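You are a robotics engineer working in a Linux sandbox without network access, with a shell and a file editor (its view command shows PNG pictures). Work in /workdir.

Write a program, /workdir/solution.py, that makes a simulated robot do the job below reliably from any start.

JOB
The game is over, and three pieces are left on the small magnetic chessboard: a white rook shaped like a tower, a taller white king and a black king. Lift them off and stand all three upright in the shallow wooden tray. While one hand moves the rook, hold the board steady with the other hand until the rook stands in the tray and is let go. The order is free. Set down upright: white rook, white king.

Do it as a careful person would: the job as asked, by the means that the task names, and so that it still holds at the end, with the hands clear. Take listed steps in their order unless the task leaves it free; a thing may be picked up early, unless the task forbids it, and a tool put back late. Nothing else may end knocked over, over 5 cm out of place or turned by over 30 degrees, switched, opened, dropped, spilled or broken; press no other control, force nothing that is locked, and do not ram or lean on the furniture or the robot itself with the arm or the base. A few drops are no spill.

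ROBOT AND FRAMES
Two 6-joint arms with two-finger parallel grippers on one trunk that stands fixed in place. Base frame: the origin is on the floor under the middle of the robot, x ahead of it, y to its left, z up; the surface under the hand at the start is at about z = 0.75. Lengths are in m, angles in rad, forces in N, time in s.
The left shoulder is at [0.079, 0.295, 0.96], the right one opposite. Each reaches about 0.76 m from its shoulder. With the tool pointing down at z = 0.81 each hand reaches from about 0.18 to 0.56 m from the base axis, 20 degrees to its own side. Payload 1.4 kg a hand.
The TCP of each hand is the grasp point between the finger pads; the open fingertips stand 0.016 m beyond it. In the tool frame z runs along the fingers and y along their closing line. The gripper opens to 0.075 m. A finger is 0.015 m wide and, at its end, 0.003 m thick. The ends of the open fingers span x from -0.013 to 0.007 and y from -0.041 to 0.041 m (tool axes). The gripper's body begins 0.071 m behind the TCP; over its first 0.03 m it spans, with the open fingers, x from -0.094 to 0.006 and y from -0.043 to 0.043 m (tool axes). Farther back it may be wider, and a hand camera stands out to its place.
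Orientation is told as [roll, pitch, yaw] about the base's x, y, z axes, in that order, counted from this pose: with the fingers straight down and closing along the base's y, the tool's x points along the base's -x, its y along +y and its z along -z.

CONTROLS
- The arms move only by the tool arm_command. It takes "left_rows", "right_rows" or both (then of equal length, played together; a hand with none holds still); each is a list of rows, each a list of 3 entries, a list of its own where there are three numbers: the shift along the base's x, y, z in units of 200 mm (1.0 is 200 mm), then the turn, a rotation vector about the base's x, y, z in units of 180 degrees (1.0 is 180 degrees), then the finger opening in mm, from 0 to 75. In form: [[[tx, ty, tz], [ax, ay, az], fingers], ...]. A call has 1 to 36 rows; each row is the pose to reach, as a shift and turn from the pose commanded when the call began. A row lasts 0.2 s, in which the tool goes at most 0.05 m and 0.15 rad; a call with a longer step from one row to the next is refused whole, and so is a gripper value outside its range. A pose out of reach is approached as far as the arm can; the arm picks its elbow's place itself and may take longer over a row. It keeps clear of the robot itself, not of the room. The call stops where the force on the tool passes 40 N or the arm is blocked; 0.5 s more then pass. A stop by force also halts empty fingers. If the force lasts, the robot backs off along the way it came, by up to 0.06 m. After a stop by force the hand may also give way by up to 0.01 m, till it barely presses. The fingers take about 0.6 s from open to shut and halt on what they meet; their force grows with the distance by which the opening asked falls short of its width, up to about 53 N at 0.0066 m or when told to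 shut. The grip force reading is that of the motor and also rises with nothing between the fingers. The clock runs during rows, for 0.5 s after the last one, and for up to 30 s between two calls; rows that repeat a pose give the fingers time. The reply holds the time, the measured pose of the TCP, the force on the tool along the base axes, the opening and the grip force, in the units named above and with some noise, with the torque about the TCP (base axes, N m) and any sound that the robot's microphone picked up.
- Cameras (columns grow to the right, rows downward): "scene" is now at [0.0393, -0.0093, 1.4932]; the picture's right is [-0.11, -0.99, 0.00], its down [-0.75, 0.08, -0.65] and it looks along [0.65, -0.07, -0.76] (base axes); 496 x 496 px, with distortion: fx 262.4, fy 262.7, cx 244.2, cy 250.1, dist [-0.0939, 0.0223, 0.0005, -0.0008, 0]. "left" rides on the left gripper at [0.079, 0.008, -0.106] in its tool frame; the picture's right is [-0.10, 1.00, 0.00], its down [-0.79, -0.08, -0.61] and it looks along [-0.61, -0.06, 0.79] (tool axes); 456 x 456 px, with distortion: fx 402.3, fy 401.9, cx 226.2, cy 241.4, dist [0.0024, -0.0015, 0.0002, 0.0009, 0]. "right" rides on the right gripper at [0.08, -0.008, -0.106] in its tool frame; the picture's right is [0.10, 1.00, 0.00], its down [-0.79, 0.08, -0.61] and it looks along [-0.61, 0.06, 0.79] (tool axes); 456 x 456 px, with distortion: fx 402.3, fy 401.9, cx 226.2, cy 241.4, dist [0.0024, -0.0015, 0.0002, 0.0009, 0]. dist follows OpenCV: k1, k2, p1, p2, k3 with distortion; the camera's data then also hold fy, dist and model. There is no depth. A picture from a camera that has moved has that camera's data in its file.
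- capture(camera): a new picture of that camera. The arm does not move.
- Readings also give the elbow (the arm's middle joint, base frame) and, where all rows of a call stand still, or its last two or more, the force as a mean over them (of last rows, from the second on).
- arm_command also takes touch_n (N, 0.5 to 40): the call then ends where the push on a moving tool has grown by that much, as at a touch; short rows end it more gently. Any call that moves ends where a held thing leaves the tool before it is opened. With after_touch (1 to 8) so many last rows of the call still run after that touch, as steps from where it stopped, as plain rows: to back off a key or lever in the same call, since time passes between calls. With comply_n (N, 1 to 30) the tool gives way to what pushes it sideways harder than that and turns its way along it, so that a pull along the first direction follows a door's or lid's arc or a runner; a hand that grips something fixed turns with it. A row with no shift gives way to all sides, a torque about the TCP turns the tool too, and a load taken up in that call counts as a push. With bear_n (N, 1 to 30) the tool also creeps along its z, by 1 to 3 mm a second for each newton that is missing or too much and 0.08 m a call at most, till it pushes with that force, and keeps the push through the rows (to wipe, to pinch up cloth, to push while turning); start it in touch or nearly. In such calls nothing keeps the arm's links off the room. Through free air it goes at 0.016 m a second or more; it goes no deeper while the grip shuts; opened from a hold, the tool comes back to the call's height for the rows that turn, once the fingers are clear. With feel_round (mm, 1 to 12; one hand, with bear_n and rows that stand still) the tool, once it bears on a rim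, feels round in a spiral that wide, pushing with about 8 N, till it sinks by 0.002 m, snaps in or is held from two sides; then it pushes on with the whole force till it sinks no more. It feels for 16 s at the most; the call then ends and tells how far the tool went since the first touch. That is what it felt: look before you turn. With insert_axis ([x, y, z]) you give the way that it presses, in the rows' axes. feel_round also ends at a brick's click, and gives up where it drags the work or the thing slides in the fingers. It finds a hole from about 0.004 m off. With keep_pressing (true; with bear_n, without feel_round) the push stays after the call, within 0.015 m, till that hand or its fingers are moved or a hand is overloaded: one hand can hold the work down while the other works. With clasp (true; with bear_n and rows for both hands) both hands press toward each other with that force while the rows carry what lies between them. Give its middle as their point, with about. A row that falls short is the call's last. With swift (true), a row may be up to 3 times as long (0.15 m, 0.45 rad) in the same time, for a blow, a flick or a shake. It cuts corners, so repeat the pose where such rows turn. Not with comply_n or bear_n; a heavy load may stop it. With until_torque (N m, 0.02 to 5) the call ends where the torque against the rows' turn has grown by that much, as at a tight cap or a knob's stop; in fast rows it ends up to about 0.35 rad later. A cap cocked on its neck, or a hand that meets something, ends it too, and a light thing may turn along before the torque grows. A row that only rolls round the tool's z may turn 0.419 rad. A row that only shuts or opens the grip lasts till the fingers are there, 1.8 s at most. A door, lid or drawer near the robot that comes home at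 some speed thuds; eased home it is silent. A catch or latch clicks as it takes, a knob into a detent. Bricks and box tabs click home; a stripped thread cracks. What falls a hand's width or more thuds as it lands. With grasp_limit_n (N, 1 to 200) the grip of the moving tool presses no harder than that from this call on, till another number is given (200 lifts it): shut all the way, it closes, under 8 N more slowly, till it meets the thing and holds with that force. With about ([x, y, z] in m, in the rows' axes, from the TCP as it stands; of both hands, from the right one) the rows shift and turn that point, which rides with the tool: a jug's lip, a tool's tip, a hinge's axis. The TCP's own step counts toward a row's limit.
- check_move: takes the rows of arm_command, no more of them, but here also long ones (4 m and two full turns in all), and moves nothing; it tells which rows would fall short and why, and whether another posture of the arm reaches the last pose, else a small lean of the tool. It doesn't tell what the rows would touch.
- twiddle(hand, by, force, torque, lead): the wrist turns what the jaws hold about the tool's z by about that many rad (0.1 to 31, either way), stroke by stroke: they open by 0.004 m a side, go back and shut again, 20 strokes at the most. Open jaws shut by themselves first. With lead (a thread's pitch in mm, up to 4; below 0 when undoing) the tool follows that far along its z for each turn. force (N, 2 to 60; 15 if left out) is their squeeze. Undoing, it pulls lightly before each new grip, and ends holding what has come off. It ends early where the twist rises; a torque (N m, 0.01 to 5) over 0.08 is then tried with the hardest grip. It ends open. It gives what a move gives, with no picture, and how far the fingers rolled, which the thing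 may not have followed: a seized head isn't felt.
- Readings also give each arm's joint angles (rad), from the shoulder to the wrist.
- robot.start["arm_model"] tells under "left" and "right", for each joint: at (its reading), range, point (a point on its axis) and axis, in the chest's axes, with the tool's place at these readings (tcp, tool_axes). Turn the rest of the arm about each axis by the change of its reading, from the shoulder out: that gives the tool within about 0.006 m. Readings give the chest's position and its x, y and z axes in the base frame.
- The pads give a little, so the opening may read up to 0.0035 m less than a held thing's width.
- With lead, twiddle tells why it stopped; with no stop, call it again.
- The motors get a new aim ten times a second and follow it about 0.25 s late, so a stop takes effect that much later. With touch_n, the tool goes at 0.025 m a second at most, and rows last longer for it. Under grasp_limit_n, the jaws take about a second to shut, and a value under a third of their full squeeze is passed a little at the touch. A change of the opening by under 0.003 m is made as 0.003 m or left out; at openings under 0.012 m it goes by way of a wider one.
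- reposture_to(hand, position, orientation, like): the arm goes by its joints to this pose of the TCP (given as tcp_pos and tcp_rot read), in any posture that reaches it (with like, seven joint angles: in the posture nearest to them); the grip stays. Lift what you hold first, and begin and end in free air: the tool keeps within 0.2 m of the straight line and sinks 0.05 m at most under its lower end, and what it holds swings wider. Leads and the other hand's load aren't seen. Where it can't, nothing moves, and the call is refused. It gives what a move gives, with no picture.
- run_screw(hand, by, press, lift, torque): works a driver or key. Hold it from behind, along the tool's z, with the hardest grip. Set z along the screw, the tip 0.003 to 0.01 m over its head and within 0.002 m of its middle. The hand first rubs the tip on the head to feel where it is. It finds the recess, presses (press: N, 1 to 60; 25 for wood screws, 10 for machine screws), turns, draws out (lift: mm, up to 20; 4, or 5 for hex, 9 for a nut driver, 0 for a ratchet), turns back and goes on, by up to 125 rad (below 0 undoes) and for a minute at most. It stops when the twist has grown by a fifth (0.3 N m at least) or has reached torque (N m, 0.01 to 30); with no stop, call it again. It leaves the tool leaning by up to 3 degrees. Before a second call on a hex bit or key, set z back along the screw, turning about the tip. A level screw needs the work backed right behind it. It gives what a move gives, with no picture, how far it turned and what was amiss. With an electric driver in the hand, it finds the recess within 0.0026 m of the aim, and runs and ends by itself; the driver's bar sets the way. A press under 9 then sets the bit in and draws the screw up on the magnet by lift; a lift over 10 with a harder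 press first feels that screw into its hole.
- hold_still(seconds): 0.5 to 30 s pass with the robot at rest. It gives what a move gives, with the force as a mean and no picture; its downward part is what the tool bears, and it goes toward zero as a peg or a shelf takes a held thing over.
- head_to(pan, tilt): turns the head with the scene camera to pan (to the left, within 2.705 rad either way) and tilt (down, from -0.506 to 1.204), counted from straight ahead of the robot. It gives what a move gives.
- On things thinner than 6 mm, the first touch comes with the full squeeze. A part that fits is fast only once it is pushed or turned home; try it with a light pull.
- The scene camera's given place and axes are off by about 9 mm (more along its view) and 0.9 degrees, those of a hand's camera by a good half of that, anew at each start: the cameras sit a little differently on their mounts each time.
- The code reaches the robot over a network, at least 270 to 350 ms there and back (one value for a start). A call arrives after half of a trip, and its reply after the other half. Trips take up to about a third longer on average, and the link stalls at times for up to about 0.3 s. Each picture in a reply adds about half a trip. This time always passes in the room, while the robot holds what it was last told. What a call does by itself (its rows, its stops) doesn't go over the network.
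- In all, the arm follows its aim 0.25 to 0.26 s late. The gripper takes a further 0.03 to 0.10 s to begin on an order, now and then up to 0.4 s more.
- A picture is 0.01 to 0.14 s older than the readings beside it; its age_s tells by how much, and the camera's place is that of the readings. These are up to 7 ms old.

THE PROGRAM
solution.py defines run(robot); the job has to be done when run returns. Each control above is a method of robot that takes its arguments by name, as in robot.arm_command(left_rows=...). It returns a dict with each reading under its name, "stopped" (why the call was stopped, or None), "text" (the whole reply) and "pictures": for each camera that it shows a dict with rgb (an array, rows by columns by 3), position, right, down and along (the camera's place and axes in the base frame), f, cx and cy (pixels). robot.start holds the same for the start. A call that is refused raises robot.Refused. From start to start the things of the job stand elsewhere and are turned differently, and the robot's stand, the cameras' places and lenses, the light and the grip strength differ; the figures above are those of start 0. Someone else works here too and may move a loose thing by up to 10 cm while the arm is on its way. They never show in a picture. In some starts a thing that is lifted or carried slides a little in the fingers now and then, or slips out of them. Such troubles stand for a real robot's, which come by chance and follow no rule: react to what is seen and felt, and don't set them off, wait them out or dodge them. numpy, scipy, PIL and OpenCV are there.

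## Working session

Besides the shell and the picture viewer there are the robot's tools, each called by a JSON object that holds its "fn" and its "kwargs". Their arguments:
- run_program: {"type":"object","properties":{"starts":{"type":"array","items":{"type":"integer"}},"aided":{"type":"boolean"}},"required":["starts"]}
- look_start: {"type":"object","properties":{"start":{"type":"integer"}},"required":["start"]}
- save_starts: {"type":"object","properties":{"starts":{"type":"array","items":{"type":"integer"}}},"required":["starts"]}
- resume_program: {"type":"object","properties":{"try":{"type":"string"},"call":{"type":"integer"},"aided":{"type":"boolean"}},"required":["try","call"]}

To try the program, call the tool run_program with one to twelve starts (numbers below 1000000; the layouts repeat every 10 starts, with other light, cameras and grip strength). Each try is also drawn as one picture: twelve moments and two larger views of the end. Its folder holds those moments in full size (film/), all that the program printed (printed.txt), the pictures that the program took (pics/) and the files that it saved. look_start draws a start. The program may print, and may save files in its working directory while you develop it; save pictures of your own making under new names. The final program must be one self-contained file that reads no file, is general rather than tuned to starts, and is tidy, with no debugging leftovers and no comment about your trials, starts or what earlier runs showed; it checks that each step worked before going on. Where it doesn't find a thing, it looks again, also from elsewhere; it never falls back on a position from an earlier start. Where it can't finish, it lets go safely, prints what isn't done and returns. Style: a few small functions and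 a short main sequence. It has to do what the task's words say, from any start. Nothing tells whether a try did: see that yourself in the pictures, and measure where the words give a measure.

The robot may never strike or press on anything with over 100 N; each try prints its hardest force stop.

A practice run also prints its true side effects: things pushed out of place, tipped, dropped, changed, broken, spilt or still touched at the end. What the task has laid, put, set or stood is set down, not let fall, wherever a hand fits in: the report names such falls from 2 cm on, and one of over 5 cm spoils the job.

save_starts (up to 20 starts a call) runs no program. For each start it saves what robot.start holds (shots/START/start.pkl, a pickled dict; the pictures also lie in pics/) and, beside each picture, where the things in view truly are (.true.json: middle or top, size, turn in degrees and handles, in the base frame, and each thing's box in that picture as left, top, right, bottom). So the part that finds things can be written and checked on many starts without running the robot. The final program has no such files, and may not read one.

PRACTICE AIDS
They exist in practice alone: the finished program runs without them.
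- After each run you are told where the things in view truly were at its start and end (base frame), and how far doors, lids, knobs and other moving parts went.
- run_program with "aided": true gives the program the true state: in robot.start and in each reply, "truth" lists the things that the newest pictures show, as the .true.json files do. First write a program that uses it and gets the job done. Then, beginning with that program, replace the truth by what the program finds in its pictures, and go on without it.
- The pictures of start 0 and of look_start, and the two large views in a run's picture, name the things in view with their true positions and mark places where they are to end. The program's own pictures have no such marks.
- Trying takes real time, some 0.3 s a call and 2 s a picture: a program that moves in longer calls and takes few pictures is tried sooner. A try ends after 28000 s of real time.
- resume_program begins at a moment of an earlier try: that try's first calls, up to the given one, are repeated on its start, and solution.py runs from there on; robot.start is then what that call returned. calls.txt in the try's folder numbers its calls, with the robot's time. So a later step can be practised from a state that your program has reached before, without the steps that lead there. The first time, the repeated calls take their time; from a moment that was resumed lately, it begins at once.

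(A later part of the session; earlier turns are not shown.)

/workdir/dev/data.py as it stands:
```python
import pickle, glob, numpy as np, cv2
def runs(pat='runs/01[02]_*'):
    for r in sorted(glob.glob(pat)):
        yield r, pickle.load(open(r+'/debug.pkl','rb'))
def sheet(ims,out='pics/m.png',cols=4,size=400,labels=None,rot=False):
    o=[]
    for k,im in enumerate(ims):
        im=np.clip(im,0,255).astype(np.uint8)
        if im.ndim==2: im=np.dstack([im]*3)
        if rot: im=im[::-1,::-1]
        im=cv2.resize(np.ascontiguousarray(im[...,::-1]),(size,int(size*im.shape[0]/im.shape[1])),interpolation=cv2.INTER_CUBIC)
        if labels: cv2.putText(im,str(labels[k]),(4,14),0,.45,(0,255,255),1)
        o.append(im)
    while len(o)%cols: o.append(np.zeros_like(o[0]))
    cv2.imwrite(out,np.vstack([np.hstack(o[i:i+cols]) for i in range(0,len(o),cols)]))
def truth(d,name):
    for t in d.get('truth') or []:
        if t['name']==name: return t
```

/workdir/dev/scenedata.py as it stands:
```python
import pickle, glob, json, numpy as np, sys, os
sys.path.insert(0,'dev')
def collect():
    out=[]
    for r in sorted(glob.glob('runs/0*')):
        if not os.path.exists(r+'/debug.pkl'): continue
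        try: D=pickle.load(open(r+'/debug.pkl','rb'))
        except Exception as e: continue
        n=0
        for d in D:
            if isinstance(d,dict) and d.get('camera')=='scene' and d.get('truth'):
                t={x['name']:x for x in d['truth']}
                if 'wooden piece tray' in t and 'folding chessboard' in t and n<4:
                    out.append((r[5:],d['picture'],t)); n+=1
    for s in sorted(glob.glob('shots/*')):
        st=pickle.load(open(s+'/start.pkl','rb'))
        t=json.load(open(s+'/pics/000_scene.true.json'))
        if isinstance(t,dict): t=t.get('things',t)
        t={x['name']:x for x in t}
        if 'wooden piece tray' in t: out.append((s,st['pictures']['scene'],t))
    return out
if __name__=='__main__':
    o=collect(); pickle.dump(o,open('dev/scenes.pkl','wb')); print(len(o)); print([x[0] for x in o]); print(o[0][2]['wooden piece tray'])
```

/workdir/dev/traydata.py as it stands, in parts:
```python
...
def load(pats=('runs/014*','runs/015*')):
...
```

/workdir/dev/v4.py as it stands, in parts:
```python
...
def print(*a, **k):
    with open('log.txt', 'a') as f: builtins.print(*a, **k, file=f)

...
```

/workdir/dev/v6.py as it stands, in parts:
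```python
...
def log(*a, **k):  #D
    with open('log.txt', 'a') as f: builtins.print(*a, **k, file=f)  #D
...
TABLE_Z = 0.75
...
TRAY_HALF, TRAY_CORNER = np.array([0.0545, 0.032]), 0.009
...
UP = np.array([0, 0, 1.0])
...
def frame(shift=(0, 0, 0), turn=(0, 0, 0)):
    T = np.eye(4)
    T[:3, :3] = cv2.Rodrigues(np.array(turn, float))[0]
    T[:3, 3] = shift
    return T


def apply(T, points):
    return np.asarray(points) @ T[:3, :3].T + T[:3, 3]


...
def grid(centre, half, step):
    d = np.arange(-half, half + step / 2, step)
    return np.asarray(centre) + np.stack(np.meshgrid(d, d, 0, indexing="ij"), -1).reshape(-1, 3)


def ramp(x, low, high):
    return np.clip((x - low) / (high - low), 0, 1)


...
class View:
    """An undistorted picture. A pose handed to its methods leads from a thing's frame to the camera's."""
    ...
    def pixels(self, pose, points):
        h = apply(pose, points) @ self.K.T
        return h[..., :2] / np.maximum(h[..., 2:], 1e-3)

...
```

```bash
cd /workdir && cat > dev/t40.py <<'EOF'
import sys,pickle,numpy as np,cv2
sys.path.insert(0,'dev')
import v6 as S
from data import sheet
from numpy.linalg import inv
o=pickle.load(open('dev/scenes.pkl','rb'))
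ims=[];labs=[];seen=set()
for r,p,t in o:
    k=r.split('start')[-1].split('/')[-1]
    if k in seen: continue
    seen.add(k)
    v=S.View(p); c=np.array(t['wooden piece tray']['centre'])
    u,w=np.round(v.pixels(inv(v.pose),c)).astype(int)
    ims.append(v.rgb[w-30:w+30,u-30:u+30]);labs.append(k)
sheet(ims,cols=10,size=130,labels=labs)
EOF
python dev/t40.py
```

```text
(no output)
```

View /workdir/pics/m.png

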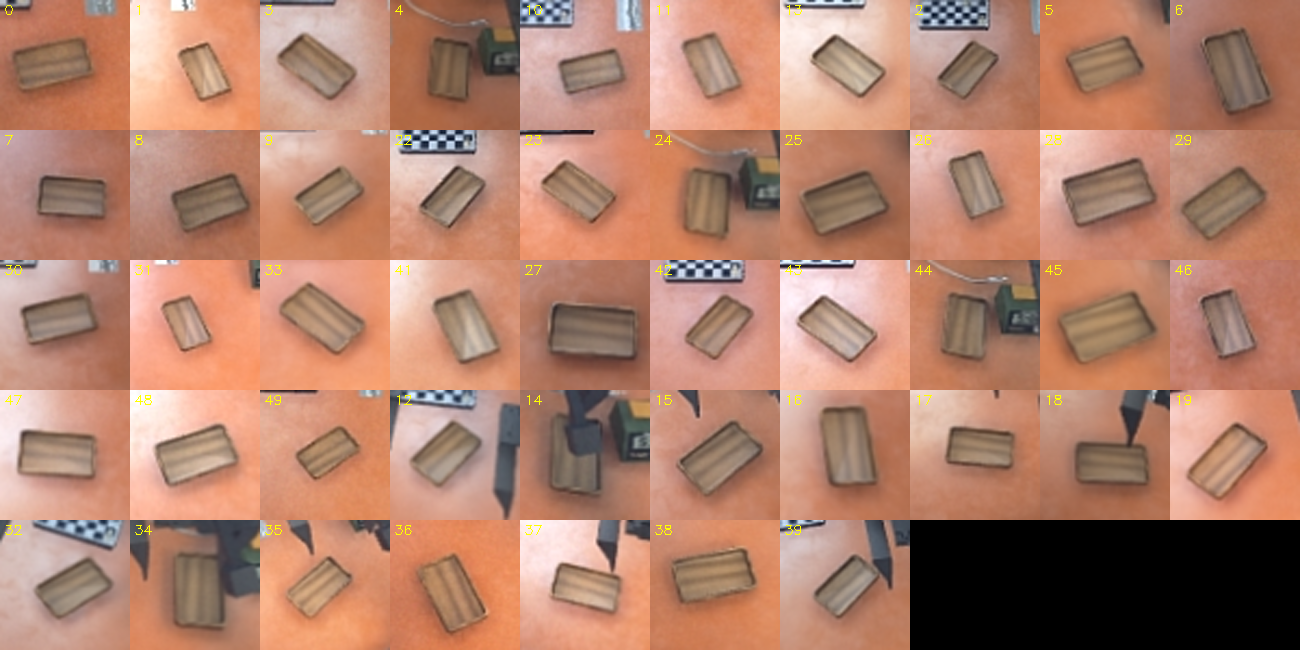

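{"fn": "save_starts", "kwargs": {"starts": [120,121,122,123,124,125,126,127,128,129,130,131,132,133,134,135,136,137,138,139]}}

```text
shots/120: start.pkl, pics/000_scene.true.json, pics/000_right.true.json, pics/000_left.true.json
shots/121: start.pkl, pics/000_scene.true.json, pics/000_right.true.json, pics/000_left.true.json
shots/122: start.pkl, pics/000_scene.true.json, pics/000_right.true.json, pics/000_left.true.json
shots/123: start.pkl, pics/000_scene.true.json, pics/000_right.true.json, pics/000_left.true.json
shots/124: start.pkl, pics/000_scene.true.json, pics/000_right.true.json, pics/000_left.true.json
shots/125: start.pkl, pics/000_scene.true.json, pics/000_right.true.json, pics/000_left.true.json
shots/126: start.pkl, pics/000_scene.true.json, pics/000_right.true.json, pics/000_left.true.json
shots/127: start.pkl, pics/000_scene.true.json, pics/000_right.true.json, pics/000_left.true.json
shots/128: start.pkl, pics/000_scene.true.json, pics/000_right.true.json, pics/000_left.true.json
shots/129: start.pkl, pics/000_scene.true.json, pics/000_right.true.json, pics/000_left.true.json
shots/130: start.pkl, pics/000_scene.true.json, pics/000_right.true.json, pics/000_left.true.json
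shots/131: start.pkl, pics/000_scene.true.json, pics/000_right.true.json, pics/000_left.true.json
shots/132: start.pkl, pics/000_scene.true.json, pics/000_right.true.json, pics/000_left.true.json
shots/133: start.pkl, pics/000_scene.true.json, pics/000_right.true.json, pics/000_left.true.json
shots/134: start.pkl, pics/000_scene.true.json, pics/000_right.true.json, pics/000_left.true.json
shots/135: start.pkl, pics/000_scene.true.json, pics/000_right.true.json, pics/000_left.true.json
shots/136: start.pkl, pics/000_scene.true.json, pics/000_right.true.json, pics/000_left.true.json
shots/137: start.pkl, pics/000_scene.true.json, pics/000_right.true.json, pics/000_left.true.json
shots/138: start.pkl, pics/000_scene.true.json, pics/000_right.true.json, pics/000_left.true.json
shots/139: start.pkl, pics/000_scene.true.json, pics/000_right.true.json, pics/000_left.true.json
```

```bash
cd /workdir && python dev/scenedata.py | head -1 && cat > dev/t41.py <<'EOF'
import sys,pickle,numpy as np,cv2
sys.path.insert(0,'dev')
import v6 as S
from v6 import *
from data import sheet
o=pickle.load(open('dev/scenes.pkl','rb'))
x, y = np.mgrid[0.18:0.92:0.002, -0.5:0.5:0.002]
def top(v,h):
    points = np.dstack([x, y, np.full_like(x, TABLE_Z + h)])
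    uv = v.pixels(inv(v.pose), points).astype(np.float32)
    return cv2.remap(v.rgb, uv, None, cv2.INTER_CUBIC).clip(0, 255),points
def wood0(rgb):
    red, green, blue = np.moveaxis(cv2.GaussianBlur(rgb, (0, 0), 0.7), 2, 0)
    hue = (green - blue) / np.maximum(red - blue, 10)
    yellower = hue - np.median(hue[red - blue > np.percentile(red - blue, 70)])
    darker = cv2.medianBlur(red.astype(np.uint8), 91) - red
    return ramp(yellower, -0.01, 0.08) * ramp(darker, 0, 15) * (red > 1.02 * green) * (red > 1.1 * blue)
def wood1(rgb):
    colour=np.log(cv2.GaussianBlur(rgb,(0,0),0.7)+10); around=np.log(cv2.medianBlur(np.uint8(rgb),71)+10.)
    red,green,blue=np.moveaxis(colour,2,0); d=around-colour
    return ramp(d[...,0]-d[...,1],0.02,0.1)*ramp(d[...,0],0,0.08)*ramp(red-green,0,0.05)*ramp(red-blue,0,0.1)
def wood2(rgb):
    colour=np.log(cv2.GaussianBlur(rgb,(0,0),0.7)+10); around=np.log(cv2.medianBlur(np.uint8(rgb),71)+10.)
    red,green,blue=np.moveaxis(colour,2,0); d=around-colour
    return ramp(d[...,0]*2-d[...,1],0.08,0.2)*ramp(red-green,0,0.05)*ramp(red-blue,0,0.1)
def block(x, y):
    out = np.maximum(abs(x) - TRAY_HALF[0], abs(y) - TRAY_HALF[1])
    inside, around = out < 0, (out > 0.003) & (out < 0.015)
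    return inside / inside.sum() - around / around.sum()
window=grid((0, 0, 0), 0.09, 0.002).reshape(91, 91, 3)
yaws=np.radians(np.arange(-90,90,3))
K=[np.float32(block(*np.moveaxis(apply(frame(turn=-yaw * UP), window), 2, 0)[:2])) for yaw in yaws]
def ev(f,rgb,points,t):
    im=np.float32(f(rgb)); sc=np.array([cv2.filter2D(im,-1,k) for k in K])
    c=np.array(t['centre']); near=norm(points[...,:2]-c[:2],axis=2)<0.04; far=norm(points[...,:2]-c[:2],axis=2)>0.09
    a=np.where(near,sc,-1); k=np.unravel_index(a.argmax(),a.shape); b=np.where(far,sc,-1); kb=np.unravel_index(b.argmax(),b.shape)
    dy=(np.degrees(yaws[k[0]])-t['yaw']+90)%180-90
    return a.max(),b.max(),dy,norm(points[k[1:]][:2]-c[:2])*1000,points[kb[1:]][:2]
if __name__=='__main__':
    R=[]
    for r,p,t in o:
        v=View(p); rgb,points=top(v,0.004)
        res=[ev(f,rgb,points,t['wooden piece tray']) for f in (wood0,wood1,wood2)]
        R.append([a[:4] for a in res])
        if min(a[0]-a[1] for a in res)<0.25 or max(abs(a[2]) for a in res)>6: print(r.ljust(12),*['| %.2f %.2f %4.0f %3.0f %s'%(a[0],a[1],a[2],a[3],a[4].round(2)) for a in res])
    R=np.array(R); print(np.percentile(R[:,:,0],[0,5,50],axis=0).round(2),np.percentile(R[:,:,1],[50,95,100],axis=0).round(2))
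EOF
time python dev/t41.py
```

```text
135
007_start3   | 0.82 0.27   -1  16 [0.25 0.15] | 0.34 0.48   56  15 [0.25 0.18] | 0.81 0.61   -1  15 [0.25 0.17]
010_start1   | 0.79 0.56   -1  20 [0.23 0.33] | 0.62 0.51    5  13 [0.39 0.42] | 0.75 0.51   -4  16 [ 0.91 -0.32]
010_start3   | 0.82 0.26   -1  16 [0.25 0.15] | 0.35 0.49   53  16 [0.25 0.18] | 0.80 0.61   -1  15 [0.25 0.17]
010_start3   | 0.75 0.26   -2  17 [0.25 0.15] | 0.43 0.49   -2   3 [0.25 0.18] | 0.81 0.61   -2  16 [0.25 0.17]
010_start4   | 0.88 0.25    4   9 [0.92 0.35] | 0.55 0.38    4  11 [0.52 0.28] | 0.57 0.50    1  11 [0.42 0.3 ]
010_start4   | 0.85 0.24    4   9 [0.92 0.34] | 0.63 0.38    4  11 [0.58 0.28] | 0.64 0.51    4  11 [0.42 0.3 ]
012_start10  | 0.71 0.18   -3  11 [ 0.5  -0.27] | 0.71 0.32    9  20 [ 0.5  -0.27] | 0.69 0.38    0  11 [ 0.5  -0.27]
012_start10  | 0.60 0.18    0  12 [ 0.49 -0.27] | 0.69 0.32   12  18 [ 0.5  -0.28] | 0.67 0.37    0  11 [ 0.5  -0.27]
012_start13  | 0.93 0.24    2   5 [ 0.76 -0.36] | 0.49 0.24   -1   9 [ 0.72 -0.36] | 0.76 0.45   -1   4 [ 0.92 -0.42]
012_start2   | 0.85 0.14    3  13 [ 0.55 -0.31] | 0.69 0.22   -9  13 [ 0.56 -0.29] | 0.69 0.37   -3  14 [ 0.55 -0.28]
012_start2   | 0.76 0.15    0  14 [ 0.55 -0.31] | 0.71 0.23   -9  13 [ 0.59 -0.28] | 0.64 0.35   -3  16 [0.57 0.27]
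015_start22  | 0.81 0.14    0   6 [ 0.56 -0.31] | 0.63 0.21  -15   2 [ 0.43 -0.5 ] | 0.60 0.33   -3   6 [0.57 0.27]
015_start22  | 0.81 0.14    0   6 [ 0.56 -0.32] | 0.67 0.19  -12   1 [ 0.4  -0.43] | 0.61 0.34   -3   6 [0.77 0.25]
015_start22  | 0.80 0.14    0   4 [ 0.57 -0.31] | 0.68 0.19  -12   1 [0.8  0.26] | 0.61 0.34    0   8 [0.79 0.25]
015_start22  | 0.80 0.13    3   5 [ 0.56 -0.31] | 0.65 0.19  -12   1 [ 0.41 -0.41] | 0.60 0.34    0   8 [0.57 0.27]
015_start23  | 0.90 0.21    2  19 [ 0.63 -0.31] | 0.77 0.32    2  21 [0.68 0.28] | 0.61 0.44   -1  19 [0.63 0.28]
015_start24  | 0.87 0.26    4  16 [0.92 0.33] | 0.50 0.33    4  15 [0.43 0.31] | 0.56 0.53    7  40 [0.42 0.3 ]
015_start24  | 0.86 0.23    4  16 [0.92 0.33] | 0.42 0.27   10  19 [ 0.49 -0.31] | 0.46 0.47    1  19 [0.42 0.31]
015_start24  | 0.85 0.25    4  16 [0.92 0.33] | 0.42 0.29   13  21 [ 0.48 -0.31] | 0.46 0.47   22  40 [0.42 0.31]
015_start24  | 0.86 0.26    4  16 [0.92 0.33] | 0.43 0.33   13  21 [0.44 0.32] | 0.47 0.56    1  19 [0.42 0.3 ]
015_start28  | 0.84 0.20    2  10 [0.39 0.33] | 0.78 0.24   -1  12 [ 0.46 -0.25] | 0.66 0.45   -1   9 [0.43 0.42]
015_start29  | 0.92 0.17    4  17 [ 0.69 -0.32] | 0.79 0.32    1  16 [0.54 0.32] | 0.64 0.50    1  19 [ 0.56 -0.28]
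015_start31  | 0.51 0.21   -1  24 [ 0.75 -0.24] | 0.89 0.39    2  27 [0.71 0.39] | 0.86 0.72   -1  26 [ 0.92 -0.28]
015_start33  | 0.73 0.24   -4  18 [ 0.75 -0.37] | 0.91 0.30    2  19 [ 0.77 -0.36] | 0.72 0.48   -1  18 [ 0.63 -0.28]
017_start22  | 0.84 0.15    3   6 [ 0.56 -0.3 ] | 0.62 0.20  -15   4 [ 0.56 -0.3 ] | 0.60 0.32    0   7 [0.78 0.25]
017_start24  | 0.86 0.22    4  16 [0.92 0.33] | 0.51 0.32    1  15 [0.43 0.31] | 0.55 0.53    4  40 [0.42 0.3 ]
017_start43  | 0.47 0.22    7  16 [ 0.74 -0.34] | 0.59 0.26   -2  12 [ 0.74 -0.5 ] | 0.86 0.41    1  14 [ 0.61 -0.28]
017_start43  | 0.49 0.19    4  13 [ 0.72 -0.35] | 0.57 0.28   85   9 [ 0.75 -0.33] | 0.84 0.39   -2  12 [ 0.61 -0.29]
017_start44  | 0.87 0.10    4  20 [ 0.26 -0.3 ] | 0.54 0.25    1  20 [0.92 0.06] | 0.55 0.32   -2  17 [0.88 0.05]
017_start46  | 0.25 0.09    3  19 [ 0.53 -0.29] | 0.86 0.26    0  15 [ 0.51 -0.25] | 0.87 0.31    0  13 [ 0.51 -0.25]
017_start46  | 0.30 0.13    3  16 [ 0.53 -0.26] | 0.88 0.26    0  17 [ 0.51 -0.25] | 0.86 0.35    0  14 [ 0.51 -0.23]
017_start46  | 0.21 0.11    3  17 [ 0.53 -0.27] | 0.85 0.27    0  14 [ 0.51 -0.25] | 0.85 0.35    0  11 [ 0.52 -0.25]
017_start46  | 0.22 0.08    9  22 [ 0.53 -0.29] | 0.87 0.25    0  18 [ 0.52 -0.26] | 0.77 0.35    0  16 [0.91 0.25]
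shots/1      | 0.61 0.36   -1  13 [ 0.22 -0.18] | 0.24 0.33   -7  40 [ 0.36 -0.22] | 0.39 0.37  -22  12 [ 0.36 -0.22]
shots/10     | 0.72 0.20    0   6 [ 0.53 -0.37] | 0.63 0.17    6  18 [ 0.18 -0.38] | 0.64 0.28  -21  22 [ 0.64 -0.26]
shots/100    | 0.73 0.16    0   6 [ 0.54 -0.36] | 0.46 0.17   -3  12 [0.5  0.23] | 0.66 0.46    0   6 [0.46 0.48]
shots/101    | 0.48 0.50   -1   5 [0.24 0.39] | 0.37 0.31   -4  11 [0.24 0.41] | 0.47 0.36  -31  30 [0.25 0.42]
shots/102    | 0.89 0.12    3   4 [ 0.53 -0.41] | 0.57 0.31    0   7 [0.18 0.41] | 0.66 0.42    0   4 [ 0.65 -0.49]
shots/104    | 0.38 0.10   40  17 [ 0.25 -0.3 ] | 0.22 0.21   79  29 [ 0.61 -0.5 ] | 0.42 0.37   76  33 [0.41 0.42]
shots/11     | 0.06 0.16  -67  39 [0.24 0.4 ] | 0.21 0.28  -25  37 [ 0.78 -0.5 ] | 0.27 0.45   23  40 [ 0.92 -0.46]
shots/110    | 0.61 0.23    0   4 [ 0.66 -0.29] | 0.40 0.39    0  28 [ 0.36 -0.18] | 0.56 0.51  -90  34 [0.48 0.41]
shots/111    | 0.45 0.18    2  17 [0.25 0.5 ] | 0.41 0.29  -19  36 [0.26 0.49] | 0.51 0.36  -25  36 [0.25 0.5 ]
shots/112    | 0.26 0.20    3  12 [ 0.6  -0.41] | 0.07 0.28   -3  18 [ 0.39 -0.24] | 0.35 0.32    0  16 [ 0.53 -0.48]
shots/113    | 0.83 0.19   -1   4 [ 0.57 -0.33] | 0.65 0.38    2   2 [ 0.23 -0.31] | 0.72 0.51    2   6 [ 0.23 -0.33]
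shots/114    | 0.37 0.07  -14  28 [ 0.68 -0.42] | 0.36 0.19   67  34 [ 0.6 -0.5] | 0.47 0.31   70  35 [0.42 0.38]
shots/115    | 0.88 0.38    1  40 [ 0.39 -0.26] | 0.72 0.37   -2  40 [ 0.39 -0.26] | 0.57 0.41   -5  40 [0.45 0.43]
shots/12     | 0.91 0.14    3  18 [ 0.54 -0.31] | 0.33 0.25  -33  36 [0.43 0.29] | 0.71 0.44    3  17 [0.51 0.42]
shots/120    | 0.91 0.25    3  28 [0.42 0.08] | 0.70 0.25   15  32 [0.4  0.08] | 0.82 0.29    0  30 [0.45 0.5 ]
shots/121    | 0.07 0.39   -4  21 [0.24 0.25] | 0.22 0.32   11  40 [ 0.92 -0.47] | 0.32 0.56    5  36 [ 0.92 -0.47]
shots/122    | 0.70 0.16    3  21 [ 0.57 -0.31] | 0.20 0.30   15  11 [ 0.23 -0.35] | 0.77 0.41    0  20 [ 0.22 -0.15]
shots/124    | 0.64 0.07    1  24 [ 0.44 -0.38] | 0.42 0.23    1  25 [0.33 0.28] | 0.62 0.50    1  25 [0.44 0.39]
shots/129    | 0.81 0.62    1  23 [ 0.18 -0.07] | 0.61 0.66    1  21 [0.18 0.01] | 0.64 0.70    1  20 [0.18 0.21]
shots/13     | 0.47 0.19   -1   9 [0.24 0.31] | 0.25 0.30    5  10 [ 0.39 -0.28] | 0.46 0.31  -52  38 [ 0.39 -0.28]
shots/131    | 0.01 0.11  -67  38 [0.26 0.4 ] | 0.02 0.19  -19  40 [ 0.35 -0.17] | 0.05 0.27  -19  39 [ 0.92 -0.48]
shots/132    | 0.71 0.15    0  17 [0.41 0.07] | 0.45 0.23   -3  22 [0.52 0.23] | 0.67 0.30    0  22 [0.52 0.23]
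shots/133    | 0.83 0.18   -1  14 [0.54 0.35] | 0.14 0.28  -61  35 [ 0.39 -0.23] | 0.40 0.31   -4  16 [0.43 0.21]
shots/134    | 0.50 0.11    1  11 [0.72 0.4 ] | 0.34 0.27   10  13 [0.33 0.19] | 0.49 0.42   34  24 [0.43 0.34]
shots/137    | 0.91 0.19    2  13 [ 0.6  -0.29] | 0.77 0.43    2  13 [0.48 0.4 ] | 0.82 0.63   -1  11 [0.48 0.38]
shots/139    | 0.47 0.15   49  36 [ 0.52 -0.35] | 0.41 0.25   -5  40 [0.39 0.27] | 0.53 0.32   46  40 [0.39 0.27]
shots/14     | 0.49 0.17    4  12 [0.18 0.39] | 0.43 0.15   88  33 [ 0.62 -0.37] | 0.54 0.31   76  37 [0.41 0.39]
shots/19     | 0.64 0.46    4  12 [ 0.18 -0.47] | 0.63 0.47    1   9 [ 0.38 -0.3 ] | 0.76 0.50    1  10 [ 0.38 -0.3 ]
shots/2      | 0.89 0.12    0  14 [0.42 0.08] | 0.70 0.24   -9  14 [ 0.43 -0.27] | 0.82 0.34   -3  14 [0.76 0.26]
shots/3      | 0.88 0.30    2  13 [0.24 0.16] | 0.38 0.49   56  19 [0.25 0.18] | 0.78 0.62   -1  12 [0.25 0.19]
shots/34     | 0.64 0.13    4   4 [ 0.43 -0.42] | 0.39 0.21   67  39 [0.38 0.19] | 0.55 0.39   88  35 [ 0.56 -0.49]
shots/37     | 0.87 0.40    2   4 [0.18 0.5 ] | 0.56 0.33    2   4 [ 0.34 -0.18] | 0.83 0.39   -1   2 [0.92 0.15]
shots/4      | 0.24 0.45    1  30 [0.92 0.33] | 0.17 0.26   79  40 [ 0.55 -0.5 ] | 0.26 0.43   82  39 [0.4  0.36]
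shots/7      | 0.44 0.16    8  10 [ 0.48 -0.24] | 0.39 0.15    2  10 [ 0.28 -0.1 ] | 0.54 0.33   89  22 [0.83 0.14]
[[0.01 0.02 0.05]
 [0.25 0.22 0.41]
 [0.85 0.71 0.75]] [[0.17 0.26 0.39]
 [0.44 0.44 0.61]
 [0.62 0.66 0.72]]
real	3m3.279s
user	2m52.708s
sys	0m11.119s
```

```bash
cd /workdir && cat > dev/t42.py <<'EOF'
import sys; sys.path.insert(0,'dev')
from t41 import *
def wood3(rgb):
    both=np.stack([cv2.GaussianBlur(rgb,(0,0),0.7),cv2.medianBlur(np.uint8(rgb),71)])
    red,green,blue=np.moveaxis(both,3,0)
    hue=(green-blue)/np.maximum(red-blue,10)
    return ramp(hue[0]-hue[1],-0.01,0.08)*ramp(red[1]-red[0],0,15)*(red[0]>1.02*green[0])*(red[0]>1.1*blue[0])
def wood4(rgb):
    both=np.log(np.stack([cv2.GaussianBlur(rgb,(0,0),0.7),cv2.medianBlur(np.uint8(rgb),71)])+10)
    here,d=both[0],both[0]-both[1]
    return ramp(d@(-1,1.6,-0.6),0.01,0.07)*ramp(-d[...,0],0,0.08)*ramp(here@(1,-1,0),0,0.04)*ramp(here@(1,0,-1),0,0.1)
def wood5(rgb):
    both=np.log(np.stack([cv2.GaussianBlur(rgb,(0,0),0.7),cv2.medianBlur(np.uint8(rgb),91)])+10)
    here,d=both[0],both[0]-both[1]
    return ramp(d@(-1,1.7,-0.7),0.0,0.06)*ramp(-d[...,0],-0.02,0.06)*ramp(here@(1,-1,0),0,0.04)*ramp(here@(1,0,-1),0,0.1)
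def ring(rgb):
    g=np.log(cv2.GaussianBlur(rgb[...,0],(0,0),0.7)+10)
    return ramp(cv2.morphologyEx(g,cv2.MORPH_BLACKHAT,cv2.getStructuringElement(cv2.MORPH_ELLIPSE,(9,9))),0.03,0.15)
def ringp(x,y):
    out = np.maximum(abs(x) - TRAY_HALF[0], abs(y) - TRAY_HALF[1])
    on,off=abs(out+0.001)<0.003,(out<-0.008)|((out>0.006)&(out<0.014))
    return on/on.sum()-off/off.sum()
KR=[np.float32(ringp(*np.moveaxis(apply(frame(turn=-yaw * UP), window), 2, 0)[:2])) for yaw in yaws]
def maps(f,rgb,K):
    im=np.float32(f(rgb)); return np.array([cv2.filter2D(im,-1,k) for k in K])
def ev2(sc,points,t):
    c=np.array(t['centre']); near=norm(points[...,:2]-c[:2],axis=2)<0.04; far=norm(points[...,:2]-c[:2],axis=2)>0.09
    a=np.where(near,sc,-1); k=np.unravel_index(a.argmax(),a.shape); b=np.where(far,sc,-1); kb=np.unravel_index(b.argmax(),b.shape)
    dy=(np.degrees(yaws[k[0]])-t['yaw']+90)%180-90
    return a.max(),b.max(),dy,norm(points[k[1:]][:2]-c[:2])*1000,points[kb[1:]][:2]
def one(a):
    r,p,t=a; cv2.setNumThreads(1)
    v=View(p); rgb,points=top(v,0.008)
    m3,m4,m5,mr=maps(wood3,rgb,K),maps(wood4,rgb,K),maps(wood5,rgb,K),maps(ring,rgb,KR)
    return [ev2(m,points,t['wooden piece tray']) for m in (m3,m4,m5,mr,0.6*m3+0.4*mr,0.6*m5+0.4*mr)]
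if __name__=='__main__':
    from multiprocessing import Pool
    seen=set(); oo=[a for a in o if not (a[0][3:] in seen or seen.add(a[0][3:]))]
    R=[]
    for (r,p,t),res in zip(oo,Pool(2).map(one,oo)):
        R.append([a[:4] for a in res])
        if min(a[0]-a[1] for a in res[-2:])<0.3 or max(abs(a[2]) for a in res[-2:])>6 or '46' in r: print(r.ljust(12),*['| %.2f %.2f %3.0f'%(a[0],a[1],a[2]) for a in res])
    R=np.array(R); print(np.percentile(R[:,:,0],[0,5,20,50],axis=0).round(2),'\n',np.percentile(R[:,:,1],[50,95,100],axis=0).round(2))
EOF
time python dev/t42.py
```

```text
010_start4   | 0.59 0.39   1 | 0.65 0.42   1 | 0.92 0.41   4 | 0.44 0.47   1 | 0.52 0.22   1 | 0.71 0.29   1
012_start6   | 0.70 0.55   0 | 0.88 0.22   0 | 0.78 0.31   0 | 0.53 0.57   0 | 0.60 0.39   0 | 0.65 0.22   0
015_start31  | 0.63 0.46   2 | 0.94 0.41   2 | 0.93 0.48   2 | 0.47 0.43   2 | 0.55 0.33   2 | 0.72 0.34   2
017_start44  | 0.56 0.39   1 | 0.61 0.22   1 | 0.87 0.29   4 | 0.42 0.48   1 | 0.49 0.27   1 | 0.67 0.26   1
017_start46  | 0.43 0.53   3 | 0.89 0.24   0 | 0.88 0.21   3 | 0.50 0.52  -3 | 0.41 0.38  -3 | 0.68 0.21  -3
shots/1      | 0.41 0.22 -10 | 0.36 0.34  -4 | 0.62 0.30  -1 | 0.50 0.48  -4 | 0.40 0.21  -4 | 0.53 0.21  -4
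shots/101    | 0.42 0.38   2 | 0.44 0.33  -1 | 0.54 0.50  -1 | 0.30 0.58  77 | 0.34 0.29  -1 | 0.41 0.35  -1
shots/104    | 0.25 0.25  40 | 0.23 0.09  40 | 0.39 0.07  37 | 0.30 0.43  -2 | 0.23 0.25  -2 | 0.28 0.18  -5
shots/11     | 0.03 0.41  74 | 0.18 0.16   5 | 0.27 0.33 -19 | 0.23 0.39   2 | 0.11 0.33   2 | 0.17 0.21 -88
shots/110    | 0.49 0.25  87 | 0.50 0.31   6 | 0.69 0.40   0 | 0.38 0.43   3 | 0.41 0.23   0 | 0.52 0.30   0
shots/111    | 0.45 0.31   2 | 0.50 0.24  -1 | 0.57 0.29   2 | 0.20 0.52 -22 | 0.29 0.28 -10 | 0.35 0.22  -1
shots/114    | 0.28 0.23 -14 | 0.31 0.11  16 | 0.42 0.17  28 | 0.30 0.46   1 | 0.25 0.18  -2 | 0.31 0.19  -2
shots/119    | 0.58 0.30   7 | 0.62 0.24   7 | 0.79 0.30   7 | 0.45 0.60   1 | 0.50 0.27   1 | 0.61 0.27   1
shots/121    | 0.07 0.35 -25 | 0.16 0.21  11 | 0.23 0.26   5 | 0.36 0.41 -88 | 0.17 0.33 -88 | 0.21 0.21  17
shots/124    | 0.39 0.17   1 | 0.44 0.18  10 | 0.61 0.25  10 | 0.42 0.48  -2 | 0.38 0.19  -2 | 0.48 0.22  -2
shots/129    | 0.58 0.59   4 | 0.72 0.65   1 | 0.86 0.72   1 | 0.61 0.69   1 | 0.57 0.59   1 | 0.69 0.67   1
shots/13     | 0.35 0.16   2 | 0.31 0.11   2 | 0.53 0.15  -1 | 0.57 0.39   2 | 0.41 0.18   2 | 0.51 0.16   2
shots/131    | 0.02 0.50  11 | 0.02 0.13 -28 | 0.03 0.14 -16 | 0.22 0.54 -22 | 0.09 0.42 -22 | 0.08 0.26  86
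shots/132    | 0.69 0.39   0 | 0.64 0.25   0 | 0.75 0.33   0 | 0.57 0.39   0 | 0.62 0.35   0 | 0.65 0.22   0
shots/134    | 0.27 0.18   4 | 0.34 0.19  10 | 0.58 0.27   4 | 0.38 0.40   4 | 0.32 0.16   4 | 0.50 0.21   4
shots/139    | 0.36 0.18  49 | 0.39 0.21  43 | 0.55 0.24  49 | 0.23 0.44  49 | 0.26 0.17   1 | 0.32 0.17   1
shots/14     | 0.37 0.22   4 | 0.43 0.17  16 | 0.57 0.34  10 | 0.33 0.48  -2 | 0.35 0.22  -2 | 0.46 0.20   1
shots/34     | 0.45 0.30   1 | 0.46 0.11   1 | 0.68 0.11   4 | 0.44 0.45  -5 | 0.44 0.19  -5 | 0.57 0.18  -2
shots/4      | 0.17 0.19  -8 | 0.18 0.18  40 | 0.28 0.24  40 | 0.22 0.40  -2 | 0.16 0.18   1 | 0.22 0.22   1
shots/6      | 0.50 0.31   3 | 0.74 0.14   3 | 0.73 0.17   6 | 0.47 0.49   0 | 0.48 0.27   0 | 0.60 0.20   3
shots/7      | 0.33 0.37   8 | 0.44 0.17   8 | 0.66 0.23   2 | 0.61 0.62   2 | 0.42 0.34   2 | 0.54 0.22   2
[[0.02 0.02 0.03 0.2  0.09 0.08]
 [0.27 0.23 0.42 0.3  0.25 0.31]
 [0.56 0.61 0.71 0.41 0.5  0.61]
 [0.81 0.82 0.86 0.56 0.67 0.71]] 
 [[0.28 0.22 0.26 0.45 0.24 0.23]
 [0.48 0.42 0.48 0.58 0.35 0.34]
 [0.59 0.65 0.72 0.69 0.59 0.67]]
real	1m50.530s
user	3m6.671s
sys	0m22.510s
```

```bash
cd /workdir && cat > dev/t43.py <<'EOF'
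import sys; sys.path.insert(0,'dev')
from t42 import *
ims=[];labs=[]
for r,p,t in o:
    if r in ('shots/129','shots/101','015_start31'):
        v=View(p); rgb,points=top(v,0.004); ims+=[rgb,wood5(rgb)*255]; labs+=[r,r]
sheet(ims[:6],cols=2,size=500,labels=labs,rot=True)
EOF
python dev/t43.py
```

```text
(no output)
```

View /workdir/pics/m.png

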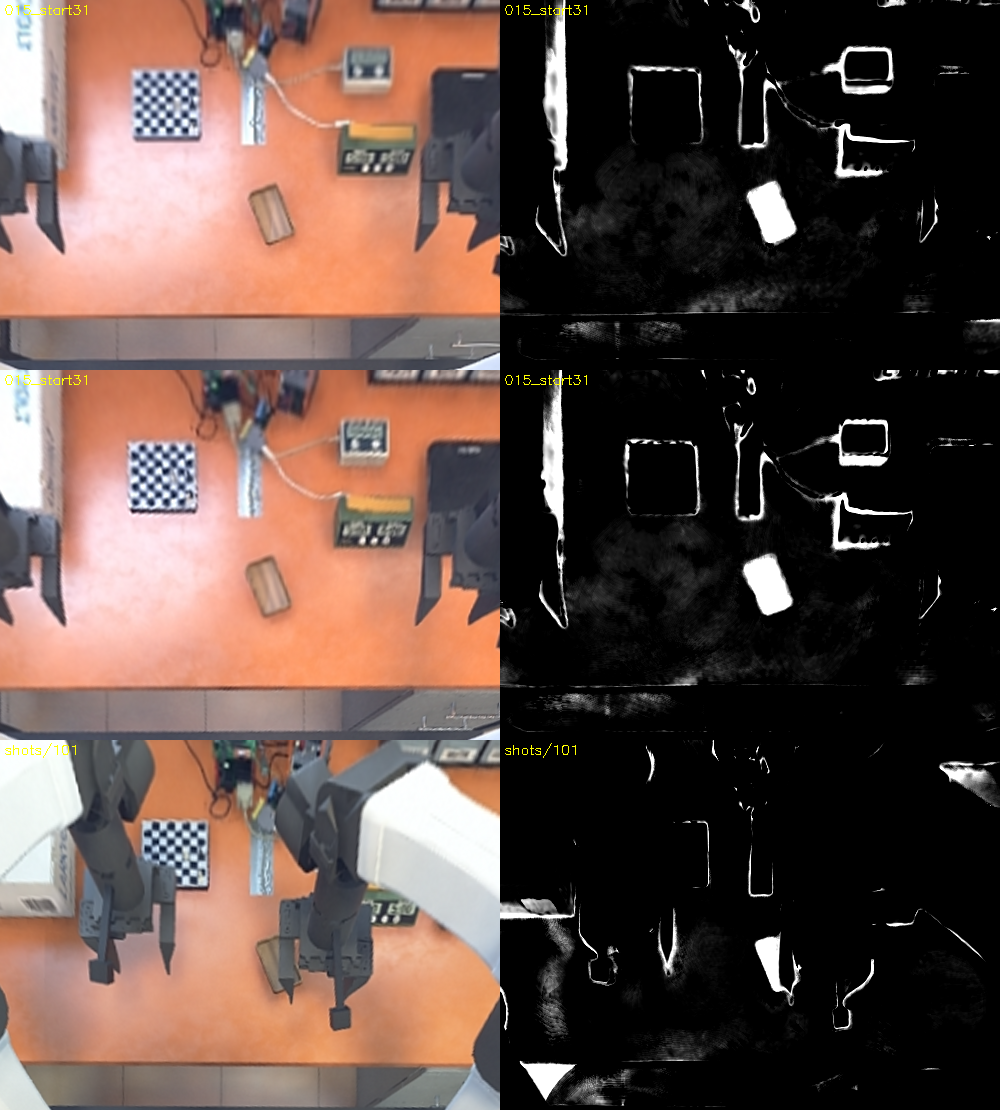

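```bash
cd /workdir && cat > dev/t44.py <<'EOF'
import sys; sys.path.insert(0,'dev')
from t42 import *
def mk(w,a,b):
    def block(x, y):
        out = np.maximum(abs(x) - TRAY_HALF[0], abs(y) - TRAY_HALF[1])
        inside, around = out < 0, (out > a) & (out < b)
        return inside / inside.sum() - w*around / around.sum()
    return [np.float32(block(*np.moveaxis(apply(frame(turn=-yaw * UP), window), 2, 0)[:2])) for yaw in yaws]
KS=[mk(1,.003,.015),mk(1.6,.005,.02),mk(2,.006,.02),mk(2,.007,.025)]
def one(a):
    r,p,t=a; cv2.setNumThreads(1)
    v=View(p); rgb,points=top(v,0.004)
    return [ev2(maps(wood5,rgb,k),points,t['wooden piece tray']) for k in KS]
if __name__=='__main__':
    from multiprocessing import Pool
    seen=set(); oo=o
    R=[]
    for (r,p,t),res in zip(oo,Pool(2).map(one,oo)):
        R.append([a[:4] for a in res])
        if min(a[0]-a[1] for a in res[-2:])<0.35 or max(abs(a[2]) for a in res[-2:])>7: print(r.ljust(12),*['| %.2f %.2f %3.0f'%(a[0],a[1],a[2]) for a in res],res[2][4].round(2))
    R=np.array(R); print(np.percentile(R[:,:,0],[0,5,20,50],axis=0).round(2),'\n',np.percentile(R[:,:,1],[50,95,100],axis=0).round(2))
    m=np.array([not a[0].startswith('shots') for a in oo]); print(R[m,:,0].min(0),R[m,:,1].max(0),abs(R[m,:,2]).max(0))
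EOF
time python dev/t44.py
```

```text
010_start1   | 0.78 0.61   2 | 0.80 0.56   2 | 0.80 0.51  -1 | 0.81 0.53  -1 [0.39 0.42]
010_start4   | 0.92 0.42   4 | 0.91 0.36   7 | 0.91 0.31   7 | 0.89 0.32  10 [0.46 0.3 ]
010_start4   | 0.91 0.42   4 | 0.90 0.34   7 | 0.90 0.29   7 | 0.87 0.30  10 [0.46 0.3 ]
015_start24  | 0.83 0.33   4 | 0.83 0.33   7 | 0.83 0.33   7 | 0.82 0.34  10 [0.92 0.09]
017_start44  | 0.87 0.29   4 | 0.85 0.24   7 | 0.85 0.21   7 | 0.83 0.23  10 [0.68 0.3 ]
shots/1      | 0.61 0.31  -1 | 0.60 0.28  -4 | 0.59 0.25  -4 | 0.60 0.26  -4 [ 0.22 -0.48]
shots/101    | 0.54 0.50  -1 | 0.54 0.48   2 | 0.53 0.47   2 | 0.54 0.48  -1 [0.24 0.41]
shots/104    | 0.39 0.08  37 | 0.39 0.08  37 | 0.39 0.08  37 | 0.39 0.08  37 [ 0.61 -0.49]
shots/11     | 0.28 0.33 -19 | 0.27 0.33 -19 | 0.26 0.32 -25 | 0.27 0.32 -19 [0.26 0.42]
shots/111    | 0.57 0.31   2 | 0.53 0.27 -25 | 0.51 0.25 -22 | 0.51 0.24 -25 [0.57 0.45]
shots/112    | 0.54 0.21   0 | 0.54 0.20   0 | 0.53 0.20   0 | 0.53 0.20   0 [ 0.6  -0.41]
shots/114    | 0.42 0.17  25 | 0.42 0.16  25 | 0.42 0.16  37 | 0.42 0.15  19 [ 0.68 -0.39]
shots/121    | 0.23 0.27   5 | 0.22 0.24   5 | 0.21 0.24   5 | 0.21 0.24   5 [0.6 0.5]
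shots/122    | 0.65 0.34   3 | 0.65 0.33   3 | 0.65 0.32   3 | 0.64 0.32   3 [ 0.22 -0.35]
shots/124    | 0.61 0.25  10 | 0.62 0.22  10 | 0.62 0.20  16 | 0.62 0.21  16 [0.46 0.4 ]
shots/129    | 0.86 0.74   1 | 0.88 0.64   1 | 0.87 0.59   1 | 0.89 0.60   1 [0.18 0.01]
shots/131    | 0.03 0.14 -16 | 0.02 0.14  -4 | 0.01 0.13 -19 | 0.01 0.14 -19 [0.62 0.38]
shots/134    | 0.58 0.27   4 | 0.57 0.26  10 | 0.56 0.25  10 | 0.56 0.25  10 [0.45 0.29]
shots/139    | 0.55 0.24  49 | 0.55 0.23  49 | 0.55 0.23  49 | 0.55 0.23  49 [0.18 0.44]
shots/14     | 0.57 0.32   7 | 0.57 0.32   7 | 0.57 0.32   7 | 0.56 0.33   7 [ 0.18 -0.27]
shots/4      | 0.28 0.24  40 | 0.28 0.22  -2 | 0.28 0.20  -2 | 0.28 0.21   1 [0.42 0.37]
shots/7      | 0.66 0.20   2 | 0.64 0.19   2 | 0.62 0.18   5 | 0.64 0.18   8 [ 0.49 -0.25]
[[0.03 0.02 0.01 0.01]
 [0.53 0.53 0.53 0.52]
 [0.75 0.77 0.75 0.79]
 [0.86 0.87 0.87 0.89]] 
 [[0.28 0.26 0.25 0.25]
 [0.48 0.41 0.39 0.39]
 [0.74 0.64 0.59 0.6 ]]
[0.67326951 0.70945668 0.68840754 0.76982075] [0.61272186 0.55732489 0.51414955 0.52655423] [ 7.  7.  7. 10.]
real	1m56.885s
user	3m39.014s
sys	0m9.943s
```

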